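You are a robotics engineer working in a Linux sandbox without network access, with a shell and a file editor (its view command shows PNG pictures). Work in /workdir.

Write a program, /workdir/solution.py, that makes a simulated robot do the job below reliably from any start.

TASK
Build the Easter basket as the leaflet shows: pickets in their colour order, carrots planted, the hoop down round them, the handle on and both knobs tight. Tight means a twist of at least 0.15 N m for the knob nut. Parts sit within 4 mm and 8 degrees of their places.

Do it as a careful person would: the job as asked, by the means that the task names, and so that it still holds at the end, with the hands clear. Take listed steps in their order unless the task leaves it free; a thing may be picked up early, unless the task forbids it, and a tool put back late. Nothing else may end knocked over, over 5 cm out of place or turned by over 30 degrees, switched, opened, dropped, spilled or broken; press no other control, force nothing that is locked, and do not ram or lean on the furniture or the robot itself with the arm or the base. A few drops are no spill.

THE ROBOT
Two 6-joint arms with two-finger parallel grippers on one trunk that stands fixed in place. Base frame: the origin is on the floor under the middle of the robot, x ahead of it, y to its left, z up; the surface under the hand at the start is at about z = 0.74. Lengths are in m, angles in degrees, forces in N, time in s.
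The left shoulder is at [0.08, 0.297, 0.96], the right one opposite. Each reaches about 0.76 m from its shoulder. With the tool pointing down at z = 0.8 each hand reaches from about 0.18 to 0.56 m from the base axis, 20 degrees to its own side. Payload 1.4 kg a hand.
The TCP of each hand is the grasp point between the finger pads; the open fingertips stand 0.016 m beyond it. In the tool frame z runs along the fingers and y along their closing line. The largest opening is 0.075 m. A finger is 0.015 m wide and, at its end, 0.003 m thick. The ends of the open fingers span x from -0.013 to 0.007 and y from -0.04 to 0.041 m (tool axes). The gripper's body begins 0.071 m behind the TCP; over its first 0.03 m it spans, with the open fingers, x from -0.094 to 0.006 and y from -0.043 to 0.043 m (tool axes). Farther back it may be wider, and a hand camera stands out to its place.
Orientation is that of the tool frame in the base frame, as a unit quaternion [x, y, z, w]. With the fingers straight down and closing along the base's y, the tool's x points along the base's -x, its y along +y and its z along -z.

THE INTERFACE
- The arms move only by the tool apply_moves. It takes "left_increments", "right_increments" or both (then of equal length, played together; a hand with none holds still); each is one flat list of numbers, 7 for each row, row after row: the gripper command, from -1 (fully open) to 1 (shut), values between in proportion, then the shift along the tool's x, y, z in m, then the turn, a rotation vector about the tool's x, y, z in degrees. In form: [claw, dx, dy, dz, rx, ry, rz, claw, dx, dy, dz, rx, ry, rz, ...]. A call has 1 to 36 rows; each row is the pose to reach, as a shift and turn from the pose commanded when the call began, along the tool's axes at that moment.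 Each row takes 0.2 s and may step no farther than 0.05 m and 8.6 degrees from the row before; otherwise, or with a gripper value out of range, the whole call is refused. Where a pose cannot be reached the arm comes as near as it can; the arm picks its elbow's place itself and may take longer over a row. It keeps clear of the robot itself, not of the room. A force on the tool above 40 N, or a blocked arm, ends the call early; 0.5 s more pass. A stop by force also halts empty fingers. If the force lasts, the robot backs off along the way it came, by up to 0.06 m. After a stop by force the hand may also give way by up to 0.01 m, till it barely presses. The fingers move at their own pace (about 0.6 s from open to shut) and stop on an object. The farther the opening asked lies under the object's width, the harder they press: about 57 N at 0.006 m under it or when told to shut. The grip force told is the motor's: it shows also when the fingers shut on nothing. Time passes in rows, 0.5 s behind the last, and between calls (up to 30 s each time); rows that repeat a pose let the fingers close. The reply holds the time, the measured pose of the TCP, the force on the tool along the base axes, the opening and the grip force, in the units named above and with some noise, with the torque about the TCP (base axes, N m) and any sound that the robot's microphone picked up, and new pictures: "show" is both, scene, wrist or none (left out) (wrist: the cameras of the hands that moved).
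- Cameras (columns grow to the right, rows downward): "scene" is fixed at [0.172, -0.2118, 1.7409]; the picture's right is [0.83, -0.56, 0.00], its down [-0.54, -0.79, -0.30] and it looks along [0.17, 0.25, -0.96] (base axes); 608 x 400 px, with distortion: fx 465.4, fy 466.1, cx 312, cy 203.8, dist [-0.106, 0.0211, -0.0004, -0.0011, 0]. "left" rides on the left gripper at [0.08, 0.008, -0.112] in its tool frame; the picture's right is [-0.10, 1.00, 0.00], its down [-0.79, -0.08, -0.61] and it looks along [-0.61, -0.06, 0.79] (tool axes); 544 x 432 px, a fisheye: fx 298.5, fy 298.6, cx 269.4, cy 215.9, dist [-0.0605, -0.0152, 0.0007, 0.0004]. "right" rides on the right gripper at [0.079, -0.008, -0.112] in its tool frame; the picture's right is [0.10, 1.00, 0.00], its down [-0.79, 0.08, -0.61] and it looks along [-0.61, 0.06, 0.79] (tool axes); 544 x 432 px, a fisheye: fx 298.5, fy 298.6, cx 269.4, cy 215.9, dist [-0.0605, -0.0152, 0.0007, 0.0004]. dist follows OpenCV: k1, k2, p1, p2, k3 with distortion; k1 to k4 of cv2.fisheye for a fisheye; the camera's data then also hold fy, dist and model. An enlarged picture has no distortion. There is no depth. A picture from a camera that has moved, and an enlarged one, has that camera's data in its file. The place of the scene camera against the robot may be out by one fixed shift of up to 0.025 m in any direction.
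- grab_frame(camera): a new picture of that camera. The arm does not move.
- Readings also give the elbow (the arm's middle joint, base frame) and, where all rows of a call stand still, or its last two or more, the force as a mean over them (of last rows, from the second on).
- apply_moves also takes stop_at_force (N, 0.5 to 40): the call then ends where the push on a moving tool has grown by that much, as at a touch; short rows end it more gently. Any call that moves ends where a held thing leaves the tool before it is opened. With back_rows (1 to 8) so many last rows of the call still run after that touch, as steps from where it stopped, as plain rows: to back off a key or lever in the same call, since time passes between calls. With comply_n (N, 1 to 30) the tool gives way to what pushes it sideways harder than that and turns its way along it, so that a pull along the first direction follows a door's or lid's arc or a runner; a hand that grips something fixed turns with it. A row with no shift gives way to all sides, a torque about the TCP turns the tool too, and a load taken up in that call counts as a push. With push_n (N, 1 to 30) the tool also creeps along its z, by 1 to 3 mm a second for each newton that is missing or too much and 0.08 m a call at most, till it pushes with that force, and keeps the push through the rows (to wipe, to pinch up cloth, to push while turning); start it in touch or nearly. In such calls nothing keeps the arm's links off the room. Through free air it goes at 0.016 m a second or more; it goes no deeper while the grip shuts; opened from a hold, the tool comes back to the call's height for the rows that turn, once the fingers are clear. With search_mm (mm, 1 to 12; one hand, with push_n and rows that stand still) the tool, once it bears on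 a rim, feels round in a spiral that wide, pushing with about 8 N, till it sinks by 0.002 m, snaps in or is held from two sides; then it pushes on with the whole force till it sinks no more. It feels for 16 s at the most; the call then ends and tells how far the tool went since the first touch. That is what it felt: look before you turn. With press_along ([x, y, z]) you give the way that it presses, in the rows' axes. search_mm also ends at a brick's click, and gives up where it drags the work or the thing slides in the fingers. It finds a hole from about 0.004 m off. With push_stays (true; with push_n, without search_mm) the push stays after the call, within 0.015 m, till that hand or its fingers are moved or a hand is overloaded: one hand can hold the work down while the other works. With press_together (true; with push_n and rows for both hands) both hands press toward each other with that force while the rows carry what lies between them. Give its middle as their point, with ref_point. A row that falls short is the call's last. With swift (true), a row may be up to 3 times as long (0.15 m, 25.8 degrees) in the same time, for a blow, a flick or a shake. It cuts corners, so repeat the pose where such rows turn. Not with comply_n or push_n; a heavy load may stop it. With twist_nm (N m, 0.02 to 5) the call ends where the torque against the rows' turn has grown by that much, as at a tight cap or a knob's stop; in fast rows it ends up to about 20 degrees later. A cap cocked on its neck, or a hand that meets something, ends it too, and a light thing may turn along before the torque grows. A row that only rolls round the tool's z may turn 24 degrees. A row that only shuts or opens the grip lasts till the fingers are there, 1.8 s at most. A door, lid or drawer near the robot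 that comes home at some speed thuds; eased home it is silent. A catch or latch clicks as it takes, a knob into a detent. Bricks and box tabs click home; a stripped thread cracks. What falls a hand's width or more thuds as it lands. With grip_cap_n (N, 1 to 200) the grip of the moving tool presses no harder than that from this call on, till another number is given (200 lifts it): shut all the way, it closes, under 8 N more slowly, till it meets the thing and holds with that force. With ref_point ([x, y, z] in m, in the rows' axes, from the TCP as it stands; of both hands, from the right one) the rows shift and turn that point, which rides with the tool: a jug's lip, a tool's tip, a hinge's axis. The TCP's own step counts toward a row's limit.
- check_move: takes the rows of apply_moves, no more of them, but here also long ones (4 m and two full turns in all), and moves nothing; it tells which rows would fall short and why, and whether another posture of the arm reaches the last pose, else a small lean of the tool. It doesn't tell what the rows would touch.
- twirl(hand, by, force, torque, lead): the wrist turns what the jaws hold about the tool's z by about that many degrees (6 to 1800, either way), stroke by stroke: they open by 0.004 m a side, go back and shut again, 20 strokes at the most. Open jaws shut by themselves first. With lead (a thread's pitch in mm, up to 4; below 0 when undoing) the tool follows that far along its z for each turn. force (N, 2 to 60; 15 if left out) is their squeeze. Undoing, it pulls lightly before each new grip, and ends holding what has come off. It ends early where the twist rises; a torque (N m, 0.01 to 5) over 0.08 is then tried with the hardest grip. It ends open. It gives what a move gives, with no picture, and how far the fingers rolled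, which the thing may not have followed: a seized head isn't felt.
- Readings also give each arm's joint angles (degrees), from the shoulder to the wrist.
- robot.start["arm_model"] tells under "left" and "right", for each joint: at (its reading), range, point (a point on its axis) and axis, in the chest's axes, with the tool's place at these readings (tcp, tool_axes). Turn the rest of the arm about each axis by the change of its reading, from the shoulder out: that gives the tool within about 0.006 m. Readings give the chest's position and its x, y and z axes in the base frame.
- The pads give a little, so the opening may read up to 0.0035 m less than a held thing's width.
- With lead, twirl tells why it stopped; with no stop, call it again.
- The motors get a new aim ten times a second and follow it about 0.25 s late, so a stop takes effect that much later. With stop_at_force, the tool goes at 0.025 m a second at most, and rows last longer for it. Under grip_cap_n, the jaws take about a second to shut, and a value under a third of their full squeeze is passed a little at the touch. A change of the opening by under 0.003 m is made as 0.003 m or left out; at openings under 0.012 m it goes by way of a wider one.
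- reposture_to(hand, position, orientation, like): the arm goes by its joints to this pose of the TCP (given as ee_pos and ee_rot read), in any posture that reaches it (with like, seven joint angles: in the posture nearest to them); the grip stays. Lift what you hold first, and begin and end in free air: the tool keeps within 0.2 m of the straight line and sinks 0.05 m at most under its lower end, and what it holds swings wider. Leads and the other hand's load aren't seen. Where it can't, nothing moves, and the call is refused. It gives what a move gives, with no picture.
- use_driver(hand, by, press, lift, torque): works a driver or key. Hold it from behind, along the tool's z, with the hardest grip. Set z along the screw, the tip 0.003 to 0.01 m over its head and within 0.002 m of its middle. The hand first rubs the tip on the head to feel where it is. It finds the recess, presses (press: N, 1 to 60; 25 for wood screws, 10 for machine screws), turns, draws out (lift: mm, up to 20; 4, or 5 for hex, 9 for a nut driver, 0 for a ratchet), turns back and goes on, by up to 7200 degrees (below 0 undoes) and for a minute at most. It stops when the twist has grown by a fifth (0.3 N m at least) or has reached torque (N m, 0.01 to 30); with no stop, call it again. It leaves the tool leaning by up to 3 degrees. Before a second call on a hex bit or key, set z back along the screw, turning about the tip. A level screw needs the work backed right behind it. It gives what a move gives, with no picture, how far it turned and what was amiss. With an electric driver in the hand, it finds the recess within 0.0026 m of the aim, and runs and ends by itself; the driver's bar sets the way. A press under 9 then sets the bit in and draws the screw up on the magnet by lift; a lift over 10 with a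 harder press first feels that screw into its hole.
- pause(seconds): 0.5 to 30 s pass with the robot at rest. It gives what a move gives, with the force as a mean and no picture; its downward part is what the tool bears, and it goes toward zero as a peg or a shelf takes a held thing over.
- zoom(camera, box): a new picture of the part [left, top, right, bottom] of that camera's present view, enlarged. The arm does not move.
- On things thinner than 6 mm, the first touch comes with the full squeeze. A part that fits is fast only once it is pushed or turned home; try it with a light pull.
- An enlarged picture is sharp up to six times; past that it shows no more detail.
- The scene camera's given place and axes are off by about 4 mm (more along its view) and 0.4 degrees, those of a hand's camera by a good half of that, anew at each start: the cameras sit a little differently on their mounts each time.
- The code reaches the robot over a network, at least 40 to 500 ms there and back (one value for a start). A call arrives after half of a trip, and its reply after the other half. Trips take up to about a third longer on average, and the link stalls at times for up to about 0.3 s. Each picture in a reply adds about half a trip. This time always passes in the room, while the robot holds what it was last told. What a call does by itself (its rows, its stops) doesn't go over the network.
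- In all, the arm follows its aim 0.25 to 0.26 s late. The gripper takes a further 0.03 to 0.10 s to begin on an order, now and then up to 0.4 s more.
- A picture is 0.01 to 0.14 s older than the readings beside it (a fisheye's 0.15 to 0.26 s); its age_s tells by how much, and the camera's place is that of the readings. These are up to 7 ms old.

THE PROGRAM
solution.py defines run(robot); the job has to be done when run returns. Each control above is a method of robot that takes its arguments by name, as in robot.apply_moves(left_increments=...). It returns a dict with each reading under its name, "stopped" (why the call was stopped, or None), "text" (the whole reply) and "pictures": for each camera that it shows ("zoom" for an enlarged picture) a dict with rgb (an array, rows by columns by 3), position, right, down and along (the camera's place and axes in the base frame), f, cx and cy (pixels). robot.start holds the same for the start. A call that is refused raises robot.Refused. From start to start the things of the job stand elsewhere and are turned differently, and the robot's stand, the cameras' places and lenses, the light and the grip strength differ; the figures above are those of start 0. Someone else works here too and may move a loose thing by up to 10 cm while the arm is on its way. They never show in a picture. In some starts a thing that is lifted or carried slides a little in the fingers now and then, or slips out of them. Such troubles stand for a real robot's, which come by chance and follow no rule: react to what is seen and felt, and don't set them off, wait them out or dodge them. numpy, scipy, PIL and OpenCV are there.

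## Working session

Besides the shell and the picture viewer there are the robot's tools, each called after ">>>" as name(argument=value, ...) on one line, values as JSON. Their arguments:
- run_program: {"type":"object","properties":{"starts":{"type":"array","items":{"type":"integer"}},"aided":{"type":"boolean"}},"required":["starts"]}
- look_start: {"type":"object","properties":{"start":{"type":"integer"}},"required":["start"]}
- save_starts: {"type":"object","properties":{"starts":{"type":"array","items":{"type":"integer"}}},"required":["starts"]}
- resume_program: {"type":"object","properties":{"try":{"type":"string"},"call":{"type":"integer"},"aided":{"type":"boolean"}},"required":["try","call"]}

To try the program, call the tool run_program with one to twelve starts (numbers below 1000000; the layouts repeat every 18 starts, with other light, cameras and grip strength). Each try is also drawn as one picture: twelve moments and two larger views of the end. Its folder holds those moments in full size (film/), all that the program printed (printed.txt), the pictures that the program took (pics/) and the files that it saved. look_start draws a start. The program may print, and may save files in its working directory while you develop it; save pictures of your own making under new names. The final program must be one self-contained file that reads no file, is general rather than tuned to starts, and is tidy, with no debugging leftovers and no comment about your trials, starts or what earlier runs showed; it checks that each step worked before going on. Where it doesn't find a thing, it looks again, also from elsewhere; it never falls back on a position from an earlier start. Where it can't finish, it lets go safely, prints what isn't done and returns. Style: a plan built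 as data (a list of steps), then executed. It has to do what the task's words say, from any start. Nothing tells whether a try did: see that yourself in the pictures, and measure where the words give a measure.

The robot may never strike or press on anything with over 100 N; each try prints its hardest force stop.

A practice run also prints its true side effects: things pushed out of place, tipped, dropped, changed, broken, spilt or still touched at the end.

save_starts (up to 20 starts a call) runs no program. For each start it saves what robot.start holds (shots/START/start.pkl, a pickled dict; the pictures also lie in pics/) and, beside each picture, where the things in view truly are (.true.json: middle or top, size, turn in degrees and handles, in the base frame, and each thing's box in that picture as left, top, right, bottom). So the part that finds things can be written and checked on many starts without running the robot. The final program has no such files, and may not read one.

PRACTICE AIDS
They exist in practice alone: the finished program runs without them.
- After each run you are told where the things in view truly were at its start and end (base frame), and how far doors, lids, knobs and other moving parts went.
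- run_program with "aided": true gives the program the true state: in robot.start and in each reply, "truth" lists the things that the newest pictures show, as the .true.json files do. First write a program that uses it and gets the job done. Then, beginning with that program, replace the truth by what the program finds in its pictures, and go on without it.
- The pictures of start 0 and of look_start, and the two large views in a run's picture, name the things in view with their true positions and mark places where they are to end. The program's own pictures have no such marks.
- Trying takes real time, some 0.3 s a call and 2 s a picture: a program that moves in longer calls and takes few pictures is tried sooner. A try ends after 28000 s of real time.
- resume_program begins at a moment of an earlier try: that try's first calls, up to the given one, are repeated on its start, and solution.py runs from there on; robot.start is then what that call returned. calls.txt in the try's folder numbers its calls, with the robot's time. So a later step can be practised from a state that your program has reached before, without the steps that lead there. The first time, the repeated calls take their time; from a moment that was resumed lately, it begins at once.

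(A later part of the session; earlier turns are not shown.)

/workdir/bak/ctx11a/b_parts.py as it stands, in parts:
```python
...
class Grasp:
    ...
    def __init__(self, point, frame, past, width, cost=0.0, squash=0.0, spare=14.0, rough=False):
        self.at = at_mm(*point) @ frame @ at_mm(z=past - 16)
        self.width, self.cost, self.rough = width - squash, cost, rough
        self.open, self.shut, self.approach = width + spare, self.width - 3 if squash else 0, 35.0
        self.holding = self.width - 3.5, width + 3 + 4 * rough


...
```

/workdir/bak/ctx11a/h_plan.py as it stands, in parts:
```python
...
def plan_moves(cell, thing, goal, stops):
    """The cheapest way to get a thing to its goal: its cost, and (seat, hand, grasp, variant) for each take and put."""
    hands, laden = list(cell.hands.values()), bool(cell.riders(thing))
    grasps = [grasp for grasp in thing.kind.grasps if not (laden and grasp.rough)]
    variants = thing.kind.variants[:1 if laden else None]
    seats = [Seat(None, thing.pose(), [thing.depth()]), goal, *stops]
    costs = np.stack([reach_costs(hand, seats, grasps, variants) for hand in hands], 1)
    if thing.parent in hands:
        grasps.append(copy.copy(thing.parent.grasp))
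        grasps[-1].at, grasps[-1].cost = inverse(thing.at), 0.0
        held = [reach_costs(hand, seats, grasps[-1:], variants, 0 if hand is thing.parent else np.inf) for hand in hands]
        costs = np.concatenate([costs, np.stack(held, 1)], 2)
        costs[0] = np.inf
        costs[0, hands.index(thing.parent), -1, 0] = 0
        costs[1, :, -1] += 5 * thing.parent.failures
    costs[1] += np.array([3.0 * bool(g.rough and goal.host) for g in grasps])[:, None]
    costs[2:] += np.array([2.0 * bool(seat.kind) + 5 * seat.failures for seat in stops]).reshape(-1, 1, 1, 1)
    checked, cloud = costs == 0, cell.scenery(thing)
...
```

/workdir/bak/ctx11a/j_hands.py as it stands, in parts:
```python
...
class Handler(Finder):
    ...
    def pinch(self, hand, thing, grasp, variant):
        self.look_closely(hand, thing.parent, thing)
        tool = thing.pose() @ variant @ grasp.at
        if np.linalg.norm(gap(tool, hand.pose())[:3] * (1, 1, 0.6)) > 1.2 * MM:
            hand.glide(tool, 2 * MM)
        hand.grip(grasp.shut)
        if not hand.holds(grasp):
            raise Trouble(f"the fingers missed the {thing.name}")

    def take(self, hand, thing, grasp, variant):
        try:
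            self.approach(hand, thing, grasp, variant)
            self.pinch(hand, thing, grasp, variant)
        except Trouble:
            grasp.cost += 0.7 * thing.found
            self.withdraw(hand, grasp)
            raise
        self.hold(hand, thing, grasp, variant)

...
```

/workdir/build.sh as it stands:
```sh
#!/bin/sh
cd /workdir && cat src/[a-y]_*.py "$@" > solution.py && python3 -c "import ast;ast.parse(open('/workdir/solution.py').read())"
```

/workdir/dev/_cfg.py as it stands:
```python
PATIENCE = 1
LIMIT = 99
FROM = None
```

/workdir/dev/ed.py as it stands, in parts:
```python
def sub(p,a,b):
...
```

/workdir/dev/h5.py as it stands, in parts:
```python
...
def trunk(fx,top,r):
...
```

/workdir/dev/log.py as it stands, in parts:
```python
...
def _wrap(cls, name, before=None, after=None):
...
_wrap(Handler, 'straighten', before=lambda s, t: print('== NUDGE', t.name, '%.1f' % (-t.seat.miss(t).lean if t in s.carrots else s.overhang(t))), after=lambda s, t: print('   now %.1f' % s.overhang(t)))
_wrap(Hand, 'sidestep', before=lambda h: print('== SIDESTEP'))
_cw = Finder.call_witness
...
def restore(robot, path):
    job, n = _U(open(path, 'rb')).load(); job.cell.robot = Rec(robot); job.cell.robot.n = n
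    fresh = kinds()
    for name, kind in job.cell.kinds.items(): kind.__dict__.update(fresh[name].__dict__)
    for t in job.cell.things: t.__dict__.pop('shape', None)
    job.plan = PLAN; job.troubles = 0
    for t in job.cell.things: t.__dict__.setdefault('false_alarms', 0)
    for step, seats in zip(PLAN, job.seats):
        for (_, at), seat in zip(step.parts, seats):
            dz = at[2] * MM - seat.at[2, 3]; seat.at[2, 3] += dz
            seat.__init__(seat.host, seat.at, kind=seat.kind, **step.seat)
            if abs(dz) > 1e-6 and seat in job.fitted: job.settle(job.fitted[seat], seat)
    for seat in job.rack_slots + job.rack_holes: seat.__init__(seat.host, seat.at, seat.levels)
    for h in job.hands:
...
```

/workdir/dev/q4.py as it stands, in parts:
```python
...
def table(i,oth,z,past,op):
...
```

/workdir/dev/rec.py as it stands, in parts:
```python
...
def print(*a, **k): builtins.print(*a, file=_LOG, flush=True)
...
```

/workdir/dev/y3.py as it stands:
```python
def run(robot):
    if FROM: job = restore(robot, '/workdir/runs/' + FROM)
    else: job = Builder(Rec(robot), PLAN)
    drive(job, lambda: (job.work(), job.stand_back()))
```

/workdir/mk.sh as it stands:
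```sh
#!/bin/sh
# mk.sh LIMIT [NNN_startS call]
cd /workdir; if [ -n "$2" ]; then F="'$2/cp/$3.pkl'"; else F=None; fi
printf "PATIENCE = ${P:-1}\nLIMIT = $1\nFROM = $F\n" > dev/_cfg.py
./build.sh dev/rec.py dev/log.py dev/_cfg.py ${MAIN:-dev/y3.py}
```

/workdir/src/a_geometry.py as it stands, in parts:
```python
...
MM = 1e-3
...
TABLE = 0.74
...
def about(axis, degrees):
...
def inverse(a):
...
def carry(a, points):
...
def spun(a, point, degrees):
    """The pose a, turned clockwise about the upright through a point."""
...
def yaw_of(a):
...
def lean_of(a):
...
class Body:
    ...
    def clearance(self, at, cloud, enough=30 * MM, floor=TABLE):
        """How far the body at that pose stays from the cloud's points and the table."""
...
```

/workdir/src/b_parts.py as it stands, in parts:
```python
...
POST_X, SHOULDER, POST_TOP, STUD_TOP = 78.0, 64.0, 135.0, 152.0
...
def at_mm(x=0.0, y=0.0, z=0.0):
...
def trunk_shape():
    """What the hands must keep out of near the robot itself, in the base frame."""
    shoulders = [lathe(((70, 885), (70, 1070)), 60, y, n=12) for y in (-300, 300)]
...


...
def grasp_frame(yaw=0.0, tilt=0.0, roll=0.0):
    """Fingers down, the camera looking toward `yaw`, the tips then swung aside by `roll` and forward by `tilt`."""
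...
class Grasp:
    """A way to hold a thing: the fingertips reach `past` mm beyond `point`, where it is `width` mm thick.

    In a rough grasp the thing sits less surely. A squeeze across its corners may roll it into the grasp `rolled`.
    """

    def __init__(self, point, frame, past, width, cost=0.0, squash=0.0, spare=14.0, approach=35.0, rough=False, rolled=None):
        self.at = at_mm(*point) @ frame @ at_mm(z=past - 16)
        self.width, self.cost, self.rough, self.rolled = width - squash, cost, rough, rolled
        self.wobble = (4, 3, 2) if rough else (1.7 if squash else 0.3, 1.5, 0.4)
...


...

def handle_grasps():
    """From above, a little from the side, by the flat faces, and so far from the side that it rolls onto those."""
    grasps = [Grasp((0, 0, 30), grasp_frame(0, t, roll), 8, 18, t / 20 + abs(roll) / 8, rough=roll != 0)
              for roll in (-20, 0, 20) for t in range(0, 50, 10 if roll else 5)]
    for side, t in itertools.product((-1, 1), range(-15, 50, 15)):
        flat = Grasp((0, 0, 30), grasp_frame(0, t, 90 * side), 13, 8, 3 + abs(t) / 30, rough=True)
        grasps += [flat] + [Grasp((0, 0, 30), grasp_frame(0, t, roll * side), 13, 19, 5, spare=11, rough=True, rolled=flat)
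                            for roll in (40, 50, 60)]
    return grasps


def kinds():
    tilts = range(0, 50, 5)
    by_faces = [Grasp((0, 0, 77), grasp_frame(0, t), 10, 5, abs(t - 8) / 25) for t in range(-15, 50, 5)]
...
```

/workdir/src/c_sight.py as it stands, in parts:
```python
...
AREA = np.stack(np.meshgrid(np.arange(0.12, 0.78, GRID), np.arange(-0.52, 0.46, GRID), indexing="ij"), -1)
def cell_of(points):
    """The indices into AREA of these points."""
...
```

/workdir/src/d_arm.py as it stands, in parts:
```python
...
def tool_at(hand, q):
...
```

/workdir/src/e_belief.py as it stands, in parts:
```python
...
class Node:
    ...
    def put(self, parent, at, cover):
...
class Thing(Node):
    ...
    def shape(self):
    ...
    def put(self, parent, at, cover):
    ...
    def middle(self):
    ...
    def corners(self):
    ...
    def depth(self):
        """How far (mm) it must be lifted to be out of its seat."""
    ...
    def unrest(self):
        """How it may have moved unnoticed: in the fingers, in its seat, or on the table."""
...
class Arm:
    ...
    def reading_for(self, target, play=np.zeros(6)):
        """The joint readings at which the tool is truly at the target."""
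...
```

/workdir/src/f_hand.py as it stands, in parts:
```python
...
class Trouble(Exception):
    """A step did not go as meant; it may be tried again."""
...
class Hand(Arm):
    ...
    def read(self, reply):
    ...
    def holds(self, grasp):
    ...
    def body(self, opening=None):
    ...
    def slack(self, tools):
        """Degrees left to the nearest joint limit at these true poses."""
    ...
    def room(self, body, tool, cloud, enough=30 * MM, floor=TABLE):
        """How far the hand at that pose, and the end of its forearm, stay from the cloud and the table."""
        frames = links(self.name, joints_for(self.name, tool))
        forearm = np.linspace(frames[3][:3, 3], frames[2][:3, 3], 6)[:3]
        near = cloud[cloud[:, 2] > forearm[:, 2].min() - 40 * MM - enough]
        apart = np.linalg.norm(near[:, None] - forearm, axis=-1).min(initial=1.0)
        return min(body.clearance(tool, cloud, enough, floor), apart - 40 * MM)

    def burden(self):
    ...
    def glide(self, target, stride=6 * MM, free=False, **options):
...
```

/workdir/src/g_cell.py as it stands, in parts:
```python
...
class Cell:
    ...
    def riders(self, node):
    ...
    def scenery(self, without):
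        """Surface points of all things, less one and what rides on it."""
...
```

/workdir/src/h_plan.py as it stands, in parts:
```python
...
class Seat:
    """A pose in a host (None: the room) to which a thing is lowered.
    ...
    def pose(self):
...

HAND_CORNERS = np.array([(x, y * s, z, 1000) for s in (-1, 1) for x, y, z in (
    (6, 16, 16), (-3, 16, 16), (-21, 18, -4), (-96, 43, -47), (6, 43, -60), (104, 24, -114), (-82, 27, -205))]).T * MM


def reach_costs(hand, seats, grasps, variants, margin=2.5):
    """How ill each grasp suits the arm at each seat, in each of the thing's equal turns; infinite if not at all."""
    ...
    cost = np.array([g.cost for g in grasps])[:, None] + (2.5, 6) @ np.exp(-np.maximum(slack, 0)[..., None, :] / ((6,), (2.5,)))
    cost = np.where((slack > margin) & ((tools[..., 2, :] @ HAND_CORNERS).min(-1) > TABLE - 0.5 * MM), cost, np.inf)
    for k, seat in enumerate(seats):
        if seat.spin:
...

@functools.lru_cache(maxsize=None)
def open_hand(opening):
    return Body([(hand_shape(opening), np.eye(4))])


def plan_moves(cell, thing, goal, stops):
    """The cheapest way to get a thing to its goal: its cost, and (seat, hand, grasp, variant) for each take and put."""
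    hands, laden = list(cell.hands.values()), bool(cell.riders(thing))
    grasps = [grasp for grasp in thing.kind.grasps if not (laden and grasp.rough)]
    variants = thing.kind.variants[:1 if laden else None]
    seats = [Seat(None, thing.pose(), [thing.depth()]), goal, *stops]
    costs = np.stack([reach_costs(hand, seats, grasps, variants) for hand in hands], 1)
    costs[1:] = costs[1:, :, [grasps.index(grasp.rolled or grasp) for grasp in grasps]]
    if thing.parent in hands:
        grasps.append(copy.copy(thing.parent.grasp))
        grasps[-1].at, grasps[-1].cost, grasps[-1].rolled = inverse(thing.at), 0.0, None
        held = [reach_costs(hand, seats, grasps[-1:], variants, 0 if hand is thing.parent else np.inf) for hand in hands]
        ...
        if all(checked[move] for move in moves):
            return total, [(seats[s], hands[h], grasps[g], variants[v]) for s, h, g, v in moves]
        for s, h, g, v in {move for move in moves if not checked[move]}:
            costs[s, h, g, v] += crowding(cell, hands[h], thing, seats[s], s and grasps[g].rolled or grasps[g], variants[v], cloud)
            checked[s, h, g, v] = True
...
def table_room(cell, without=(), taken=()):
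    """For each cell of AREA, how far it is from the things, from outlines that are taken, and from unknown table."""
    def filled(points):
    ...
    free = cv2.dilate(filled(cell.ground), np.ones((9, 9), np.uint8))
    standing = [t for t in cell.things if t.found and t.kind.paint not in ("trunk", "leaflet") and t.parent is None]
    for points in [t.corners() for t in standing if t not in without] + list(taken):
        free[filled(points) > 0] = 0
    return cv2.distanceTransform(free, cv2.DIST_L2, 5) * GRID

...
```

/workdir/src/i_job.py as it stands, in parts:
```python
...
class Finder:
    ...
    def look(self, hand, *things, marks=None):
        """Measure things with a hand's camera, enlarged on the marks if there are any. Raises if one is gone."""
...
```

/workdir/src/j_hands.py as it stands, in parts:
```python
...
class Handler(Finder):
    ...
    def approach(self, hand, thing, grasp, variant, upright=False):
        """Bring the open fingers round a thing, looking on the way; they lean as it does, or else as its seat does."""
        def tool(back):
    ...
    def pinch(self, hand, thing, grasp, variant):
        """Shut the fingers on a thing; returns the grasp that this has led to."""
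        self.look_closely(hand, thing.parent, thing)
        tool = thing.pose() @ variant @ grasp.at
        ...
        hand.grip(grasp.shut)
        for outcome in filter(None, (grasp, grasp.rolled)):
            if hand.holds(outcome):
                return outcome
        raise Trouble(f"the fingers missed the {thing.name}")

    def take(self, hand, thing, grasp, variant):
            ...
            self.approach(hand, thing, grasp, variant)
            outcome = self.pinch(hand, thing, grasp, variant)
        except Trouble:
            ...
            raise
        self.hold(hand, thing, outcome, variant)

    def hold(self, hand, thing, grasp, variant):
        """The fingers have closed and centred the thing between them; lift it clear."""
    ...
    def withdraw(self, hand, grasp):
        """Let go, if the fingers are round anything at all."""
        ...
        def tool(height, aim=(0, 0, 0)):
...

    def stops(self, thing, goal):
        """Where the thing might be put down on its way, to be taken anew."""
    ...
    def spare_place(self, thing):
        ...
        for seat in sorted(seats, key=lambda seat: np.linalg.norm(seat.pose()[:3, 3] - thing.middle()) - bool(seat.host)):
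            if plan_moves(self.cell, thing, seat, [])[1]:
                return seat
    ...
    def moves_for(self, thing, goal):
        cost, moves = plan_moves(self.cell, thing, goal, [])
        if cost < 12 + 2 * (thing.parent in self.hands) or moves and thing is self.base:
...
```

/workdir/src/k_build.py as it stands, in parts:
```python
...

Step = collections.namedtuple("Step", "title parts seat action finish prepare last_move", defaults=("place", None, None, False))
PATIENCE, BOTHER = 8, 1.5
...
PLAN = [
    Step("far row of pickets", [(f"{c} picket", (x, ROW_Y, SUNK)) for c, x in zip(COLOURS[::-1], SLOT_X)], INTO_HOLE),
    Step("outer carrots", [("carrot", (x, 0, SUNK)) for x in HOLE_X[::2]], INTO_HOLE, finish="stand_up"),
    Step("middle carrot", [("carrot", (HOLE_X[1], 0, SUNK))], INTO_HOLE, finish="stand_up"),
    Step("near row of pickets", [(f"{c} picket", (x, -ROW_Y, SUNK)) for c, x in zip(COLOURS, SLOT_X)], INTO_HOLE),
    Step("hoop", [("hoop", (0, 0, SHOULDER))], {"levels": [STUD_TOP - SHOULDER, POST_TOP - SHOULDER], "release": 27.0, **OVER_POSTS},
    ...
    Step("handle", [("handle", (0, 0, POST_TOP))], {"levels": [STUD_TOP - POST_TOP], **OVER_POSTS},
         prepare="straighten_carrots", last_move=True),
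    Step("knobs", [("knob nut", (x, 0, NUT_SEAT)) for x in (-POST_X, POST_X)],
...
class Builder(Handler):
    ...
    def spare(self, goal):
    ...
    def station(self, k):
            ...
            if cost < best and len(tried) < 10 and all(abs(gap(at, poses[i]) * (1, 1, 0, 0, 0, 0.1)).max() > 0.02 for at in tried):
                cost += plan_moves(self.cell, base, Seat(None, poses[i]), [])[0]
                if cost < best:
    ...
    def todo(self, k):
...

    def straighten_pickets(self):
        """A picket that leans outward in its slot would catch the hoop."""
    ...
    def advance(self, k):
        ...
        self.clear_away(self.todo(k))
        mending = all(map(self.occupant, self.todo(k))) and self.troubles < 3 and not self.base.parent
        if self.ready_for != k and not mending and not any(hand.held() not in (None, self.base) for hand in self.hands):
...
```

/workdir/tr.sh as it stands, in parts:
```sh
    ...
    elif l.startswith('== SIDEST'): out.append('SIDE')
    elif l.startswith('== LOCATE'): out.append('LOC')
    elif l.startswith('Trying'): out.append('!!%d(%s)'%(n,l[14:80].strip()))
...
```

```bash
cd /workdir && cat src/g_cell.py src/i_job.py; sed -n '/^class Body/,$p' src/a_geometry.py
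```

```text
# ---------------------------------------------------------------- looking

SMALL = 0.12


class Cell:
    """The robot, its cameras and the things before it."""

    def __init__(self, robot):
        self.robot, self.belief, self.things, self.kinds = robot, Belief(), [], kinds()
        self.hands = {name: Hand(self, name, robot.start) for name in HANDS}
        self.lenses = {name: Lens(picture) for name, picture in robot.start["pictures"].items()}
        self.balance = {name: table_tone(picture) for name, picture in robot.start["pictures"].items()}
        self.mounts = {name: inverse(told_pose(robot.start, name)) @ self.lenses[name].told for name in HANDS}
        self.cameras = {name: Node(self.belief, self.mounts[name], doubt(2.2, 0.25), self.hands[name]) for name in HANDS}
        self.cameras["scene"] = Node(self.belief, self.lenses["scene"].told, doubt(15, 0.5))
        self.trunk, self.backdrop = self.add("trunk"), self.add("backdrop")
        self.trunk.found, self.ground = True, np.zeros((0, 2))

    def add(self, kind):
        self.things.append(Thing(self.belief, self.kinds[kind]))
        return self.things[-1]

    def call(self, method, **arguments):
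        try:
            reply = getattr(self.robot, method)(**arguments)
        except self.robot.Refused as refusal:
            raise Trouble(f"{method} was refused: {refusal}") from None
        for name, hand in self.hands.items():
            if name + "_force" in reply:
                hand.read(reply)
        return reply

    def riders(self, node):
        return [thing for thing in self.things if thing.rides_on(node)]

    def scenery(self, without):
        """Surface points of all things, less one and what rides on it."""
        return np.vstack([carry(t.pose(), t.shape.skin) for t in self.things
                          if t.found and t is not without and not t.rides_on(without)])

    def cloud(self, hand):
        """Surface points of all that stands in this hand's way."""
        return np.vstack([self.scenery(hand)] + [other.skin() for other in self.hands.values() if other is not hand])

    def note_ground(self, *things):
        """Where a part of the kit has stood is free table; the leaflet stands behind all of that."""
        self.ground = np.vstack([self.ground] + [t.corners()[:, :2] for t in things])
        self.backdrop.at, self.backdrop.found = shift(self.ground[:, 0].max() + 18 * MM, 0, TABLE), True

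    def view(self, camera, points=None):
        """A new picture, enlarged on these points of the room if any are given."""
        if points is None:
            picture = self.call("grab_frame", camera=camera)["pictures"][camera]
        else:
            lens = self.lenses[camera]
            pixels = lens.project(carry(inverse(self.cameras[camera].pose()), points))
            half = np.clip(np.ptp(pixels, axis=0).max() / 2 + 10, 46, 150)
            middle = np.clip((pixels.min(0) + pixels.max(0)) / 2, half, lens.size - half)
            picture = self.call("zoom", camera=camera, box=[int(v) for v in (*middle - half, *middle + half)])["pictures"]["zoom"]
        view = View(camera, picture, self.balance[camera])
        if camera in self.hands:
            self.hands[camera].moved_to(joints_for(camera, view.told @ inverse(self.mounts[camera])))
        return view

    def screens(self, camera, node):
        """The things that may hide a node from a camera at that pose."""
        return [(t.shape, inverse(node.pose() if t.rides_on(node) else camera) @ t.pose(), t.rides_on(node))
                for t in self.things if (t.found or t.rides_on(node)) and t not in (node, self.backdrop)]

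    def fit(self, view, node, shape, spread):
        camera = self.cameras[view.camera].pose()
        hands = [(hand_shape(round(h.width)), inverse(camera) @ h.pose(), False) for h in self.hands.values() if h is not node]
        return track(view, shape, inverse(camera) @ node.pose(), spread + doubt(0.15, 0.1), self.screens(camera, node) + hands)

    def accept(self, view, node, fit):
        """Learn from a fit, though hardly the slant of a standing carrot or the distance of a small thing in the fingers."""
        floor = doubt(0.08, 0.06)
        if node.name == "carrot" and node.seat:
            floor = floor + doubt_at(at_mm(z=-75), 0.3, (8, 8, 0))
        if node.parent is self.hands.get(view.camera, self) and node.shape.size < SMALL:
            sight = unit(inverse(fit.place)[:3, 3])
            vague = np.array([np.r_[sight * 15 * MM, 0, 0, 0], np.r_[0, 0, 0, np.cross(sight, (0, 0, 10 * DEG))]])
            floor = floor + vague.T @ vague
        soften = np.linalg.inv(np.eye(6) + fit.information @ floor)
        self.belief.learn(self.cameras[view.camera], node, fit.place, soften @ fit.information, soften @ fit.pull)

    def measure(self, view, thing):
        """Learn a thing's pose from a view. False if it is not about where it is believed, None if it is out of sight."""
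        expected, spread = self.belief.expect(self.cameras[view.camera], thing)
        fit = self.fit(view, thing, thing.shape, spread)
        if fit.count < (15 if fit.seen > 0.1 else 40) or np.trace(spread[:3, :3]) > (thing.shape.size / 2) ** 2:
            return None
        if fit.share < 0.85:
            wider = self.fit(view, thing, thing.shape, spread + thing.unrest())
            fit = wider if wider.share > fit.share + 0.06 and wider.count > 0.6 * fit.count else fit
        if fit.fair < 0.7 - 0.12 * min(thing.false_alarms + (thing.seat is not None and thing.shape.size > SMALL), 2):
            votes = [self.measure(view, rider) for rider in self.riders(thing) if rider.found]
            return None if votes.count(True) > votes.count(False) + 1 else False
        if fit.share < 0.45:
            return None
        if fit.surprise(expected, spread + doubt(0.15, 0.1), thing.unrest()) > 14:
            if fit.count < 35:
                return None
            thing.loosen(thing.unrest())
        self.accept(view, thing, fit)
        return True

    def measure_fingers(self, view):
        hand = self.hands[view.camera]
        fit = self.fit(view, hand, hand_shape(round(hand.width)), self.belief.expect(self.cameras[view.camera], hand)[1])
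        if fit.share > 0.7:
            self.accept(view, hand, fit)

    def overlaps(self, thing):
        """Whether the thing is believed to be where another one is."""
        body = Body([(thing.shape, np.eye(4))])
        others = [carry(t.pose(), t.shape.skin) for t in self.things
                  if t.found and t not in (thing, self.backdrop, self.trunk, thing.parent) and not t.rides_on(thing)]
        twins = [t for t in self.things if t.found and t is not thing and t.kind is thing.kind]
        return (any(np.linalg.norm(t.middle() - thing.middle()) < 12 * MM for t in twins)
                or bool(others) and body.clearance(thing.pose(), np.vstack(others), floor=0) < -6 * MM)

    def spot(self, view, thing, allowed, rests, seats=()):
        """Look for a thing all over a view: on the table, and in these seats or part of the way into them."""
        def suppose(seat, at):
            if seat:
                thing.put(seat.host, at, doubt((0.4, 0.4, 3 if at[2, 3] > seat.at[2, 3] else 0), 0))
                thing.loosen(thing.unrest())
            else:
                thing.put(None, at, doubt_at(pose(at[:3, :3]), (60, 60, 0.2), (0.05, 0.05, 30)))
            thing.seat = seat
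            return self.belief.expect(camera, thing)

        camera, best, before = self.cameras[view.camera], (0.74, None), thing.pose()
        guesses = [(None, max(at @ thing.kind.variants, key=lambda turned: (turned * before)[:3, :3].sum()))
                   for at in likely_poses(view, camera.pose(), thing.kind, rests, allowed)]
        guesses += [(seat, seat.at @ at_mm(z=z)) for seat in seats if seat.host.found for z in np.arange(0, max(seat.levels), 6)]
        for seat, at in guesses:
            expected, spread = suppose(seat, at)
            fit = self.fit(view, thing, thing.shape, spread if seat else doubt_at(pose(at[:3, :3]), (4, 4, 6), (1.5, 1.5, 4)))
            merit = fit.share * min(1, 0.5 + fit.seen) + 0.04 * bool(seat) - 0.02 * bool(seat and at[2, 3] > seat.at[2, 3])
            if (fit.count >= 25 and merit > best[0] and not self.overlaps(thing)
                    and fit.surprise(expected, spread, doubt(100, 30)) < 30):
                best = merit, fit, seat, at
        thing.put(None, before, np.zeros((6, 6)))
        if best[1]:
            suppose(*best[2:])
            self.accept(view, thing, best[1])
            thing.found = True
        return thing.found


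# ---------------------------------------------------------------- the work

class Lost(Trouble):
    """A thing is not where it was believed to be."""

    def __init__(self, thing):
        super().__init__(f"the {thing.name} is not where it was")
        thing.found = False


SEATED = doubt((0.4, 0.4, 0.4), (1.5, 1.5, 1.0))
LOOKOUTS = ((0.30, 0.23, 0, -5), (0.30, 0.04, -15, -5), (0.42, 0.12, -10, 12))
SPARE_LOOKOUTS = ((0.36, 0.30, -60, 10), (0.34, -0.02, 30, 10), (0.45, 0.2, -90, 20), (0.27, 0.12, -70, 0))
KIT_AREA = (abs(AREA - (0.42, -0.04)) < (0.29, 0.42)).all(-1)


class Finder:
    """Finds the things of the kit, at first and whenever one has got away."""

    def __init__(self, robot):
        self.cell = cell = Cell(robot)
        self.hands = list(cell.hands.values())
        self.loose = [cell.add(kind) for kind in ("base", "picket rack", "carrot rack", "hoop", "handle", "knob nut", "knob nut")]
        self.base, self.picket_rack, self.carrot_rack = self.loose[:3]
        self.pickets = [cell.add(colour + " picket") for colour in COLOURS * 2]
        self.carrots = [cell.add("carrot") for _ in RACK_HOLES]
        self.rack_slots = [Seat(self.picket_rack, at, [12.7]) for at in RACK_SLOTS]
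        self.rack_holes = [Seat(self.carrot_rack, at, [12.7]) for at in RACK_HOLES]
        self.goals = []
        for thing, seat in zip(self.pickets + self.carrots, self.rack_slots + self.rack_holes):
            self.settle(thing, seat)

    @staticmethod
    def settle(thing, seat, offset=np.eye(4)):
        thing.put(seat.host, seat.at @ offset, SEATED)
        thing.seat = seat

    def partner(self, hand):
        return self.hands[hand is self.hands[0]]

    def rise(self, hand):
        """Straight up, till the hand and what it holds are above the whole kit."""
        low = carry(hand.pose(), hand.body().corners)[:, 2].min()
        for height in np.diff(np.linspace(0, max(TABLE + 0.2 - low, 0), 3)):
            if height > 5 * MM:
                hand.glide(hand.raised(hand.pose(), height), 12 * MM)

    def scene_views(self, middles, size):
        for hand in self.hands:
            self.rise(hand)
            hand.park()
        for middle in middles:
            yield self.cell.view("scene", np.r_[middle[:2], TABLE] + ring(size / 2, 0))

    def lookout_views(self, lookouts, hands):
        for hand in hands:
            for x, y, yaw, tilt in lookouts:
                tool = shift(x, y * hand.side, 0.97) @ grasp_frame(yaw * hand.side, tilt)
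                try:
                    hand.travel(hand.raised(tool, 0.07 * bool(hand.held())), None if hand.held() else 75)
                except Trouble:
                    continue
                yield self.wide_view(hand)
            hand.park()

    def wide_view(self, hand):
        view = self.cell.view(hand.name)
        if not hand.held():
            self.cell.measure_fingers(view)
        return view

    def colours_in(self, view):
        """How much of each colour a view shows at the top of each picket in the rack."""
        back = inverse(self.cell.cameras[view.camera].pose())
        tops = np.array([carry(back @ seat.pose(), block((-6, 0, 6), (0,), (68, 74, 80)) * MM) for seat in self.rack_slots])
        return np.array([(sampled(view.painted(c), view.project(tops)) * view.shows(tops)).mean(1) for c in COLOURS * 2])

    def survey(self):
        """Find everything, and let both arms learn their errors from it."""
        cell, colours = self.cell, np.zeros((8, 8))
        views = itertools.chain(self.scene_views([(0.42, y) for y in (0.15, -0.03, -0.21)], 0.5),
                                self.lookout_views(LOOKOUTS, self.hands[::-1]), [None],
                                self.lookout_views(SPARE_LOOKOUTS, self.hands))
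        for view in views:
            order = linear_sum_assignment(-colours)[1]
            if view is None and all(t.found for t in self.loose) and colours[range(8), order].min() > 0.7:
                break
            for thing in sorted(self.loose, key=lambda t: not t.found) if view else ():
                if thing.found:
                    cell.measure(view, thing)
                elif cell.spot(view, thing, KIT_AREA, thing.kind.rests[:1]):
                    for rider in cell.things:
                        rider.found |= rider.rides_on(thing)
            if view and self.picket_rack.found:
                colours += self.colours_in(view)
        for hand in self.hands:
            hand.park()
        missing = [t.name for t in self.loose if not t.found]
        if missing:
            raise Trouble("not found: " + ", ".join(missing))
        for picket, slot in zip(self.pickets, order):
            self.settle(picket, self.rack_slots[slot])
        cell.note_ground(*self.loose)

    def free_seats(self, thing):
        """The empty slots or holes that the thing would go into."""
        family = next((group for group in (self.pickets, self.carrots) if thing in group), [thing])
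        seats = self.rack_slots if thing in self.pickets else self.rack_holes if thing in self.carrots else []
        seats = seats + [goal for goal in self.goals if goal.kind in [t.kind for t in family]]
        return [seat for seat in seats if self.occupant(seat) in (None, thing)]

    def occupant(self, seat):
        return next((thing for thing in self.cell.things if thing.seat is seat), None)

    def near_views(self, point):
        for hand in self.hands:
            if np.linalg.norm((hand.pose()[:3, 3] - point)[:2]) < 0.25:
                self.rise(hand)
                yield self.wide_view(hand)

    def locate(self, thing):
        """Find a thing again that is not where it was."""
        cell, last = self.cell, thing.middle()
        thing.put(None, thing.pose(), np.zeros((6, 6)))
        allowed = np.linalg.norm(AREA - last[:2], axis=-1) < 0.3
        hands = sorted(self.hands, key=lambda hand: -hand.side * last[1])
        for view in itertools.chain(self.near_views(last), self.scene_views([last], 0.36),
                                    self.lookout_views(LOOKOUTS + SPARE_LOOKOUTS, hands)):
            self.measure_all(view)
            if cell.spot(view, thing, allowed, thing.kind.rests, self.free_seats(thing)):
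                thing.false_alarms += np.linalg.norm(thing.middle() - last) < 5 * MM
                if thing in self.loose and not thing.seat:
                    cell.note_ground(thing)
                return
        raise Trouble(f"the {thing.name} is nowhere to be seen")

    def measure_all(self, view, first=()):
        """Measure these things and then all that stand on the table; returns what came of the first."""
        seen = [self.cell.measure(view, thing) for thing in first]
        for thing in self.loose:
            if thing.found and thing.parent is None and thing not in first:
                self.cell.measure(view, thing)
        return seen

    def call_witness(self, worker, marks, keep_out=np.zeros((0, 3))):
        """Bring the idle hand to where its camera sees the marks from another side; None if there is no such place."""
        hand = self.partner(worker)
        if hand.held():
            return None
        middle, cloud, options = marks.mean(0), np.vstack([self.cell.cloud(hand), keep_out]), []
        things = cKDTree(self.cell.cloud(worker))
        first = unit((middle - self.cell.cameras[worker.name].pose()[:3, 3]) * (1, 1, 0))
        for yaw, dip, distance in itertools.product(range(0, 360, 15), (15, 25, 35, 45), (0.25, 0.3, 0.35, 0.42)):
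            sight = (about("z", yaw) @ about("y", dip))[:3, 0]
            eye, frame = middle - distance * sight, grasp_frame(yaw, 68 - dip)
            tool = shift(*eye) @ frame @ shift(*-self.cell.mounts[hand.name][:3, 3])
            options.append((abs(sight @ first) + dip / 80 + 2 * distance, eye, tool))
        slack = hand.slack(np.array([tool for _, _, tool in options]))
        for _, eye, tool in sorted(itertools.compress(options, slack > 4), key=lambda option: option[0]):
            rays = np.linspace(marks + (eye - marks) * 0.12, middle + (eye - middle) * 0.5, 30).reshape(-1, 3)
            if (hand.room(open_hand(75), tool, cloud, 50 * MM) > 45 * MM and things.query(rays)[0].min() > 12 * MM
                    and worker.room(open_hand(round(worker.width)), worker.pose(), rays) > 5 * MM):
                with contextlib.suppress(Trouble):
                    hand.travel(tool, 75)
                    return hand
        return None

    def look(self, hand, *things, marks=None):
        """Measure things with a hand's camera, enlarged on the marks if there are any. Raises if one is gone."""
        things, seen = [thing for thing in things if thing], [None]
        if marks is not None:
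            view = self.cell.view(hand.name, marks)
            seen = [self.cell.measure(view, thing) for thing in things]
        if marks is None or False in seen:
            seen = self.measure_all(self.wide_view(hand), things)
        if False in seen:
            raise Lost(things[seen.index(False)])
        return all(seen)
class Body:
    """Shapes that move together, each at its place in the body's axes."""

    def __init__(self, parts):
        planes = [s.planes @ inverse(at) for shape, at in parts for s in shape.solids]
        self.planes = np.vstack(planes).astype(np.float32)
        self.first = np.cumsum([0] + [len(p) for p in planes[:-1]])
        self.corners = np.vstack([carry(at, shape.corners) for shape, at in parts])
        self.low, self.high = self.corners.min(0), self.corners.max(0)

    def clearance(self, at, cloud, enough=30 * MM, floor=TABLE):
        """How far the body at that pose stays from the cloud's points and the table."""
        lowest = (self.corners @ at[2, :3]).min() + at[2, 3]
        points = carry(inverse(at), cloud[cloud[:, 2] > lowest - enough])
        points = points[((points > self.low - enough) & (points < self.high + enough)).all(1)]
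        distances = self.planes[:, :3] @ points.T.astype(np.float32) + self.planes[:, 3:]
        return min(np.maximum.reduceat(distances, self.first).min(initial=enough), lowest - floor)
```

```bash
cd /workdir && cp -r src bak/ctx12a && cat dev/ed.py && python3 - <<'EOF'
import sys
sys.path.insert(0,'dev'); from ed import sub
# no more rolling grasps
sub('b','''    In a rough grasp the thing sits less surely. A squeeze across its corners may roll it into the grasp `rolled`.
''','''    In a rough grasp the thing sits less surely.
''')
sub('b',', approach=35.0, rough=False, rolled=None):',', approach=35.0, rough=False):')
sub('b','self.width, self.cost, self.rough, self.rolled = width - squash, cost, rough, rolled','self.width, self.cost, self.rough = width - squash, cost, rough')
sub('b','''def handle_grasps():
    """From above, a little from the side, by the flat faces, and so far from the side that it rolls onto those."""
    grasps = [Grasp((0, 0, 30), grasp_frame(0, t, roll), 8, 18, t / 20 + abs(roll) / 8, rough=roll != 0)
              for roll in (-20, 0, 20) for t in range(0, 50, 10 if roll else 5)]
    for side, t in itertools.product((-1, 1), range(-15, 50, 15)):
        flat = Grasp((0, 0, 30), grasp_frame(0, t, 90 * side), 13, 8, 3 + abs(t) / 30, rough=True)
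        grasps += [flat] + [Grasp((0, 0, 30), grasp_frame(0, t, roll * side), 13, 19, 5, spare=11, rough=True, rolled=flat)
                            for roll in (40, 50, 60)]
    return grasps
''','''def handle_grasps():
    """From above, a little from the side, and by the flat faces."""
    by_edges = [Grasp((0, 0, 30), grasp_frame(0, t, roll), 8, 18, t / 20 + abs(roll) / 8, rough=roll != 0)
                for roll in (-20, 0, 20) for t in range(0, 50, 10 if roll else 5)]
    return by_edges + [Grasp((0, 0, 30), grasp_frame(0, t, roll), 13, 8, 3 + abs(t) / 30, rough=True)
                       for roll in (-90, 90) for t in range(-15, 50, 15)]


def handle_hooks(end, side):
    """The shut fingers, reaching over the foot at that end of the handle to behind that side of it."""
    return [Grasp((end * POST_X, side * (15.5 + roll / 6), 2.5), about("x", side * roll) @ grasp_frame(yaw, t), 0, 0,
                  roll / 30 + t / 30, spare=0) for roll in (30, 40, 50) for yaw in (0, 180) for t in (0, 10, 20, 30)]
''')
sub('h','''def plan_moves(cell, thing, goal, stops):
    """The cheapest way to get a thing to its goal: its cost, and (seat, hand, grasp, variant) for each take and put."""
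    hands, laden = list(cell.hands.values()), bool(cell.riders(thing))
    grasps = [grasp for grasp in thing.kind.grasps if not (laden and grasp.rough)]
    variants = thing.kind.variants[:1 if laden else None]
''','''def plan_moves(cell, thing, goal, stops=(), hooks=()):
    """The cheapest way to get a thing to its goal: its cost, and (seat, hand, grasp, variant) for each take and put."""
    hands, laden = list(cell.hands.values()), bool(cell.riders(thing))
    grasps = hooks or [grasp for grasp in thing.kind.grasps if not (laden and grasp.rough)]
    variants = thing.kind.variants[:1 if laden or hooks else None]
''')
sub('h','''    costs[1:] = costs[1:, :, [grasps.index(grasp.rolled or grasp) for grasp in grasps]]
''','')
sub('h','grasps[-1].at, grasps[-1].cost, grasps[-1].rolled = inverse(thing.at), 0.0, None','grasps[-1].at, grasps[-1].cost = inverse(thing.at), 0.0')
sub('h','s and grasps[g].rolled or grasps[g]','grasps[g]')
sub('j','''        """Shut the fingers on a thing; returns the grasp that this has led to."""
''','''        """Shut the fingers on a thing."""
''')
sub('j','''        for outcome in filter(None, (grasp, grasp.rolled)):
            if hand.holds(outcome):
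                return outcome
        raise Trouble(f"the fingers missed the {thing.name}")
''','''        if not hand.holds(grasp):
            raise Trouble(f"the fingers missed the {thing.name}")
''')
sub('j','outcome = self.pinch(hand, thing, grasp, variant)','self.pinch(hand, thing, grasp, variant)')
sub('j','self.hold(hand, thing, outcome, variant)','self.hold(hand, thing, grasp, variant)')
sub('j','plan_moves(self.cell, thing, seat, [])[1]','plan_moves(self.cell, thing, seat)[1]')
sub('j','plan_moves(self.cell, thing, goal, [])','plan_moves(self.cell, thing, goal)')
sub('k','plan_moves(self.cell, base, Seat(None, poses[i]), [])','plan_moves(self.cell, base, Seat(None, poses[i]))')
sub('j','''    def stops(self, thing, goal):''','''    def swing_out(self, handle):
        """Hook the foot of the handle that is nearer to the robot, and swing it outward. Returns whether there was room."""
        now, room = handle.pose(), table_room(self.cell, [handle])
        end, side = np.where(now[0, :2] > 0, -1, 1)
        for angle in (24, 18, 12):
            goal = Seat(None, spun(now, carry(now, (-end * POST_X * MM, 0, 0)), -end * side * angle))
            leading = carry(goal.at, np.linspace((0, -side * 9, 0), (end * 92, -side * 9, 0), 8) * MM)
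            moves = room[cell_of(leading)].min() > 0 and plan_moves(self.cell, handle, goal, hooks=handle_hooks(end, side))[1]
            if moves:
                _, hand, hook, variant = moves[0]
                try:
                    self.approach(hand, handle, hook, variant)
                    hand.glide(goal.at @ hook.at @ at_mm(z=1), 4 * MM)
                    handle.put(None, goal.at, 2 * handle.unrest())
                finally:
                    self.withdraw(hand, hook)
                self.look(hand, handle)
                return True
        return False

    def stops(self, thing, goal):''')
sub('k','''Step = collections.namedtuple("Step", "title parts seat action finish prepare last_move", defaults=("place", None, None, False))''',
'''Step = collections.namedtuple("Step", "title parts seat action finish fetch prepare last_move",
                              defaults=("place", None, None, None, False))''')
sub('k','''         prepare="straighten_carrots", last_move=True),''','''         fetch="draw_out", prepare="straighten_carrots", last_move=True),''')
sub('k','''    def straighten_pickets(self):''','''    def draw_out(self, handle):
        """Close to the robot's trunk there is no room for the open fingers."""
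        for _ in range(4):
            cramped = not handle.parent and lean_of(handle.pose()) < 10 and handle.middle()[0] < 0.26
            if not (cramped and plan_moves(self.cell, handle, Seat(None, handle.pose()))[0] > 4 and self.swing_out(handle)):
                break

    def straighten_pickets(self):''')
sub('k','''        mending = all(''','''        if step.fetch:
            getattr(self, step.fetch)(self.spare(self.todo(k)[0])[0])
        mending = all(''')
sub('f','''        """How far the hand at that pose, and the end of its forearm, stay from the cloud and the table."""
''','''        """How far the hand at that pose, and the end of its forearm, stay from the cloud and the table.

        The robot guards its trunk by the motors' readings, so the pose that these would tell must be clear of it, too.
        """
''')
sub('f','''        return min(body.clearance(tool, cloud, enough, floor), apart - 40 * MM)
''','''        if tool[0, 3] < 0.33:
            enough = body.clearance(tool_at(self.name, self.reading_for(tool)), self.cell.trunk.shape.skin, enough, -1)
        return min(body.clearance(tool, cloud, max(enough, 0), floor), apart - 40 * MM, enough)
''')
EOF
sed -n '/def cell_of/,/^$/p' src/*.py; sed -n '/def spun/,/^$/p' src/*.py; grep -n "room(" src/*.py
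```

```text
def sub(p,a,b):
    import glob
    p=glob.glob('/workdir/src/%s_*.py'%p)[0] if len(p)==1 else p
    s=open(p).read(); assert s.count(a)==1,(p,s.count(a),a); open(p,'w').write(s.replace(a,b))
def cell_of(points):
    """The indices into AREA of these points."""
    index = np.rint((points[..., :2] - AREA[0, 0]) / GRID).astype(int)
    return tuple(np.clip(index[..., k], 0, AREA.shape[k] - 1) for k in (0, 1))

def spun(a, point, degrees):
    """The pose a, turned clockwise about the upright through a point."""
    return shift(*point) @ about("z", -degrees) @ shift(*-point) @ a

src/f_hand.py:62:    def room(self, body, tool, cloud, enough=30 * MM, floor=TABLE):
src/f_hand.py:126:        for step in sorted(steps, key=lambda step: -self.room(body, step @ self.pose(), cloud)):
src/f_hand.py:203:        ends = [(end[:3, 3], self.room(body, end, cloud)) for end in (self.pose(), target)]
src/f_hand.py:215:                    room = self.room(body, tool, cloud, 50 * MM)
src/h_plan.py:155:def table_room(cell, without=(), taken=()):
src/i_job.py:163:            if (hand.room(open_hand(75), tool, cloud, 50 * MM) > 45 * MM and things.query(rays)[0].min() > 12 * MM
src/i_job.py:164:                    and worker.room(open_hand(round(worker.width)), worker.pose(), rays) > 5 * MM):
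src/j_hands.py:95:        if hand.room(hand.body(), hand.pose(), self.cell.cloud(hand)) < 12 * MM or hand.opening < grasp.open:
src/j_hands.py:238:        now, room = handle.pose(), table_room(self.cell, [handle])
src/j_hands.py:259:        room, rng = table_room(self.cell, [thing]), np.random.default_rng(0)
src/k_build.py:93:        poses, room = resting_places(table_room(self.cell, [base]), base.kind, np.eye(4), 3, range(0, 360, 15))
```

```bash
cd /workdir && python3 - <<'EOF'
import sys
sys.path.insert(0,'dev'); from ed import sub
sub('f','''        if tool[0, 3] < 0.33:
            enough = body.clearance(tool_at(self.name, self.reading_for(tool)), self.cell.trunk.shape.skin, enough, -1)
        return min(body.clearance(tool, cloud, max(enough, 0), floor), apart - 40 * MM, enough)
''','''        rooms = [body.clearance(tool, cloud, enough, floor), apart - 40 * MM]
        if tool[0, 3] < 0.33:
            rooms.append(body.clearance(tool_at(self.name, self.reading_for(tool)), self.cell.trunk.shape.skin, enough, -1))
        return min(rooms)
''')
sub('j','-end * side * angle))','end * side * angle))')
sub('j','room[cell_of(leading)].min() > 0 and','room[cell_of(leading)].min() > 6 * MM and')
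sub('h','''def table_room(cell, without=(), taken=()):
    """For each cell of AREA, how far it is from the things, from outlines that are taken, and from unknown table."""''','''def table_room(cell, without):
    """For each cell of AREA, how far it is from all things but one, and from unknown table."""''')
sub('h','''    standing = [t for t in cell.things if t.found and t.kind.paint not in ("trunk", "leaflet") and t.parent is None]
    for points in [t.corners() for t in standing if t not in without] + list(taken):
        free[filled(points) > 0] = 0
''','''    for thing in cell.things:
        if thing.found and thing.parent is None and thing not in (without, cell.trunk, cell.backdrop):
            free[filled(thing.corners()) > 0] = 0
''')
sub('j','table_room(self.cell, [handle])','table_room(self.cell, handle)')
sub('j','table_room(self.cell, [thing])','table_room(self.cell, thing)')
sub('k','table_room(self.cell, [base])','table_room(self.cell, base)')
s=open('dev/log.py').read()
s=s.replace("_wrap(Hand, 'sidestep'","_wrap(Handler, 'swing_out', before=lambda s, t: print('== SWING', t.middle().round(3), '%.0f' % yaw_of(t.pose())), after=lambda s, t: print('   swung to', t.middle().round(3), '%.0f' % yaw_of(t.pose())))\n_wrap(Hand, 'sidestep'")
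open('dev/log.py','w').write(s)
s=open('tr.sh').read()
s=s.replace("    elif l.startswith('== LOCATE')","    elif l.startswith('== SWING'): out.append('SWING')\n    elif l.startswith('== LOCATE')")
open('tr.sh','w').write(s)
EOF
./mk.sh 99 && cat > dev/q9.py <<'EOF'
exec(open('/workdir/dev/q2.py').read().split('def why')[0])
for f in sys.argv[1:]:
    job=restore(R,'/workdir/runs/%s.pkl'%f); job.tables={}
    handle=h=[t for t in job.cell.things if t.name=='handle'][0]
    P(f,'handle',h.pose()[:3,3].round(3),round(lean_of(h.pose())),round(yaw_of(h.pose())),'base',job.base.pose()[:2,3].round(3),round(yaw_of(job.base.pose())))
    for i in range(4):
        t=time.time(); c,m=plan_moves(job.cell, handle, Seat(None, handle.pose())); P(' take',c,m and (m[0][1].name,m[0][2].rough),time.time()-t)
        if c<4: break
        now, room = handle.pose(), table_room(job.cell, handle)
        end, side = np.where(now[0, :2] > 0, -1, 1)
        for angle in (24, 18, 12):
            goal = Seat(None, spun(now, carry(now, (-end * POST_X * MM, 0, 0)), end * side * angle))
            leading = carry(goal.at, np.linspace((0, -side * 9, 0), (end * 92, -side * 9, 0), 8) * MM)
            c,m=plan_moves(job.cell, handle, goal, hooks=handle_hooks(end, side))
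            P('  ',angle,room[cell_of(leading)].min(),c,m and (m[0][1].name,(now@m[0][2].at)[:3,2:].T.round(3)),goal.at[:2,3])
            if m and room[cell_of(leading)].min()>6*MM: handle.at=goal.at; break
        else: break
EOF
python3 dev/q9.py 049_start1021/cp/327 049_start1021/cp/413
```

```text
049_start1021/cp/327 handle [ 0.179 -0.051  0.74 ] 0 -83 base [0.46 0.14] -105
 take inf [] 0.5821223258972168
   24 0.0 inf [] [ 0.212 -0.054]
   18 0.0127876 inf [] [ 0.204 -0.052]
   12 0.028 inf [] [ 0.196 -0.051]
049_start1021/cp/413 handle [ 0.181 -0.051  0.74 ] 0 -83 base [0.462 0.14 ] -105
 take inf [] 0.5401389598846436
   24 0.076000005 inf [] [ 0.214 -0.054]
   18 0.068787605 inf [] [ 0.206 -0.052]
   12 0.0607876 inf [] [ 0.198 -0.051]
```

```bash
cd /workdir && cat > dev/q10.py <<'EOF'
exec(open('/workdir/dev/q2.py').read().split('def why')[0])
job=restore(R,'/workdir/runs/%s.pkl'%sys.argv[1]); job.tables={}
th=[t for t in job.cell.things if t.name=='handle'][0]
now=th.pose(); end, side = np.where(now[0, :2] > 0, -1, 1)
G=handle_hooks(end,side); V=th.kind.variants[:1]
seat=Seat(None,th.pose(),[th.depth()])
tc=job.cell.trunk.shape.skin
for h in job.hands:
    c=reach_costs(h,[seat],G,V)[0]; cl=job.cell.scenery(th)
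    for g in range(0,len(G),2):
        tool=seat.pose()@G[g].at; told=tool_at(h.name,h.reading_for(tool))
        r=[open_hand(0).clearance(t,C,30*MM,-1)/MM for t,C in ((tool,tc),(told,tc),(tool,cl))]
        P(h.name,g,c[g].round(1),'dir',tool[:3,2].round(2),'slack %.0f'%h.slack(tool),'low %.1f'%((tool[2]@HAND_CORNERS).min()/MM-740),np.round(r,1),((told-tool)[:3,3]/MM).round())
EOF
python3 dev/q10.py 049_start1021/cp/413
```

```text
left 0 [inf] dir [-0.5  -0.06 -0.87] slack 50 low -5.8 [ -7.3 -11.7  -7.3] [ -4. -12.  -2.]
left 2 [inf] dir [-0.43 -0.4  -0.81] slack 44 low -7.6 [-10.3 -14.3 -10.3] [ -2. -12.   4.]
left 4 [inf] dir [-0.5  -0.06 -0.87] slack -29 low -5.8 [-13.6 -14.1 -13.6] [  0. -10.   2.]
left 6 [inf] dir [-0.51  0.28 -0.81] slack -28 low -7.6 [ -7. -11.  -7.] [ -2. -11.  -4.]
left 8 [inf] dir [-0.64 -0.08 -0.76] slack 43 low -8.1 [ 0.2 -3.1  0.2] [ -4. -10.  -4.]
left 10 [inf] dir [-0.56 -0.41 -0.72] slack 44 low -9.7 [-3.  -6.2 -3. ] [ -2. -10.   1.]
left 12 [inf] dir [-0.64 -0.08 -0.76] slack -21 low -8.1 [-7.6 -8.4 -7.6] [-0. -8. -1.]
left 14 [inf] dir [-0.64  0.27 -0.72] slack -19 low -9.6 [ 1.4 -1.5  1.4] [-2. -8. -6.]
left 16 [inf] dir [-0.76 -0.09 -0.64] slack 33 low -10.0 [6.1 2.9 6.1] [-5. -7. -6.]
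left 18 [inf] dir [-0.68 -0.42 -0.6 ] slack 36 low -11.4 [ 3.5 -1.3  3.5] [-3. -7. -2.]
left 20 [inf] dir [-0.76 -0.09 -0.64] slack -12 low -10.0 [ 0.8 -2.5  0.8] [-2. -5. -4.]
left 22 [inf] dir [-0.76  0.26 -0.6 ] slack -10 low -11.4 [6.9 4.9 6.9] [-3. -6. -8.]
right 0 [inf] dir [-0.5  -0.06 -0.87] slack -19 low -5.8 [-7.3 -4.  -7.3] [5. 8. 5.]
right 2 [inf] dir [-0.43 -0.4  -0.81] slack -20 low -7.6 [-10.3  -7.  -10.3] [4. 7. 5.]
right 4 [inf] dir [-0.5  -0.06 -0.87] slack 29 low -5.8 [-13.6  -8.1 -13.6] [3. 7. 5.]
right 6 [inf] dir [-0.51  0.28 -0.81] slack 51 low -7.6 [-7.  -2.8 -7. ] [4. 8. 5.]
right 8 [inf] dir [-0.64 -0.08 -0.76] slack -12 low -8.1 [0.2 5.  0.2] [6. 8. 6.]
right 10 [inf] dir [-0.56 -0.41 -0.72] slack -12 low -9.7 [-3.   1.2 -3. ] [5. 7. 6.]
right 12 [inf] dir [-0.64 -0.08 -0.76] slack 18 low -8.1 [-7.6 -0.3 -7.6] [3. 8. 6.]
right 14 [inf] dir [-0.64  0.27 -0.72] slack 44 low -9.6 [1.4 4.  1.4] [4. 8. 6.]
right 16 [inf] dir [-0.76 -0.09 -0.64] slack -6 low -10.0 [6.1 9.4 6.1] [7. 8. 6.]
right 18 [inf] dir [-0.68 -0.42 -0.6 ] slack -7 low -11.4 [3.5 5.2 3.5] [5. 8. 6.]
right 20 [inf] dir [-0.76 -0.09 -0.64] slack 5 low -10.0 [0.8 5.4 0.8] [4. 8. 6.]
right 22 [inf] dir [-0.76  0.26 -0.6 ] slack 33 low -11.4 [6.9 8.3 6.9] [5. 8. 7.]
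```

```bash
cd /workdir && python3 - <<'EOF'
import sys
sys.path.insert(0,'dev'); from ed import sub
sub('h','''HAND_CORNERS = np.array([(x, y * s, z, 1000) for s in (-1, 1) for x, y, z in (
    (6, 16, 16), (-3, 16, 16), (-21, 18, -4), (-96, 43, -47), (6, 43, -60), (104, 24, -114), (-82, 27, -205))]).T * MM
''','''@functools.lru_cache(maxsize=None)
def hand_corners(opening):
    """The points of the hand that may be its lowest, one to a column."""
    fingers = [(x, opening / 2 + y, z) for x, y, z in ((6, 2.8, 16), (-3, 2.8, 16), (-21, 5, -4))]
    body = [(-96, 43, -47), (6, 43, -60), (104, 24, -114), (-82, 27, -205)]
    return np.array([(x * MM, y * side * MM, z * MM, 1) for side in (-1, 1) for x, y, z in fingers + body]).T
''')
sub('h','''    cost = np.where((slack > margin) & ((tools[..., 2, :] @ HAND_CORNERS).min(-1) > TABLE - 0.5 * MM), cost, np.inf)
''','''    lowest = (tools[..., 2, :] @ np.array([hand_corners(g.open) for g in grasps])).min(-1)
    cost = np.where((slack > margin) & (lowest > TABLE - 0.5 * MM), cost, np.inf)
''')
sub('b','side * (15.5 + roll / 6), 2.5)','side * (14.5 + roll / 6), 4)')
sub('j','hook.at @ at_mm(z=1), 4 * MM)','hook.at @ at_mm(z=3), 4 * MM)')
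sub('g','''        self.trunk.found, self.ground = True, np.zeros((0, 2))''','''        self.trunk.at, self.trunk.found, self.ground = at_mm(-10, 0, 5), True, np.zeros((0, 2))''')
sub('b','''    """What the hands must keep out of near the robot itself, in the base frame."""''','''    """The robot's own body with a margin round it, in the base frame."""''')
s=open('dev/log.py').read()
s=s.replace("    job.plan = PLAN;","    job.cell.trunk.at = at_mm(-10, 0, 5)\n    job.plan = PLAN;")
open('dev/log.py','w').write(s)
EOF
./mk.sh 99; python3 dev/q9.py 049_start1021/cp/327 049_start1021/cp/413
```

```text
049_start1021/cp/327 handle [ 0.179 -0.051  0.74 ] 0 -83 base [0.46 0.14] -105
 take inf [] 0.7212162017822266
   24 0.0 inf [] [ 0.212 -0.054]
   18 0.0127876 inf [] [ 0.204 -0.052]
   12 0.028 inf [] [ 0.196 -0.051]
049_start1021/cp/413 handle [ 0.181 -0.051  0.74 ] 0 -83 base [0.462 0.14 ] -105
 take inf [] 0.6440937519073486
   24 0.076000005 inf [] [ 0.214 -0.054]
   18 0.068787605 inf [] [ 0.206 -0.052]
   12 0.0607876 inf [] [ 0.198 -0.051]
```

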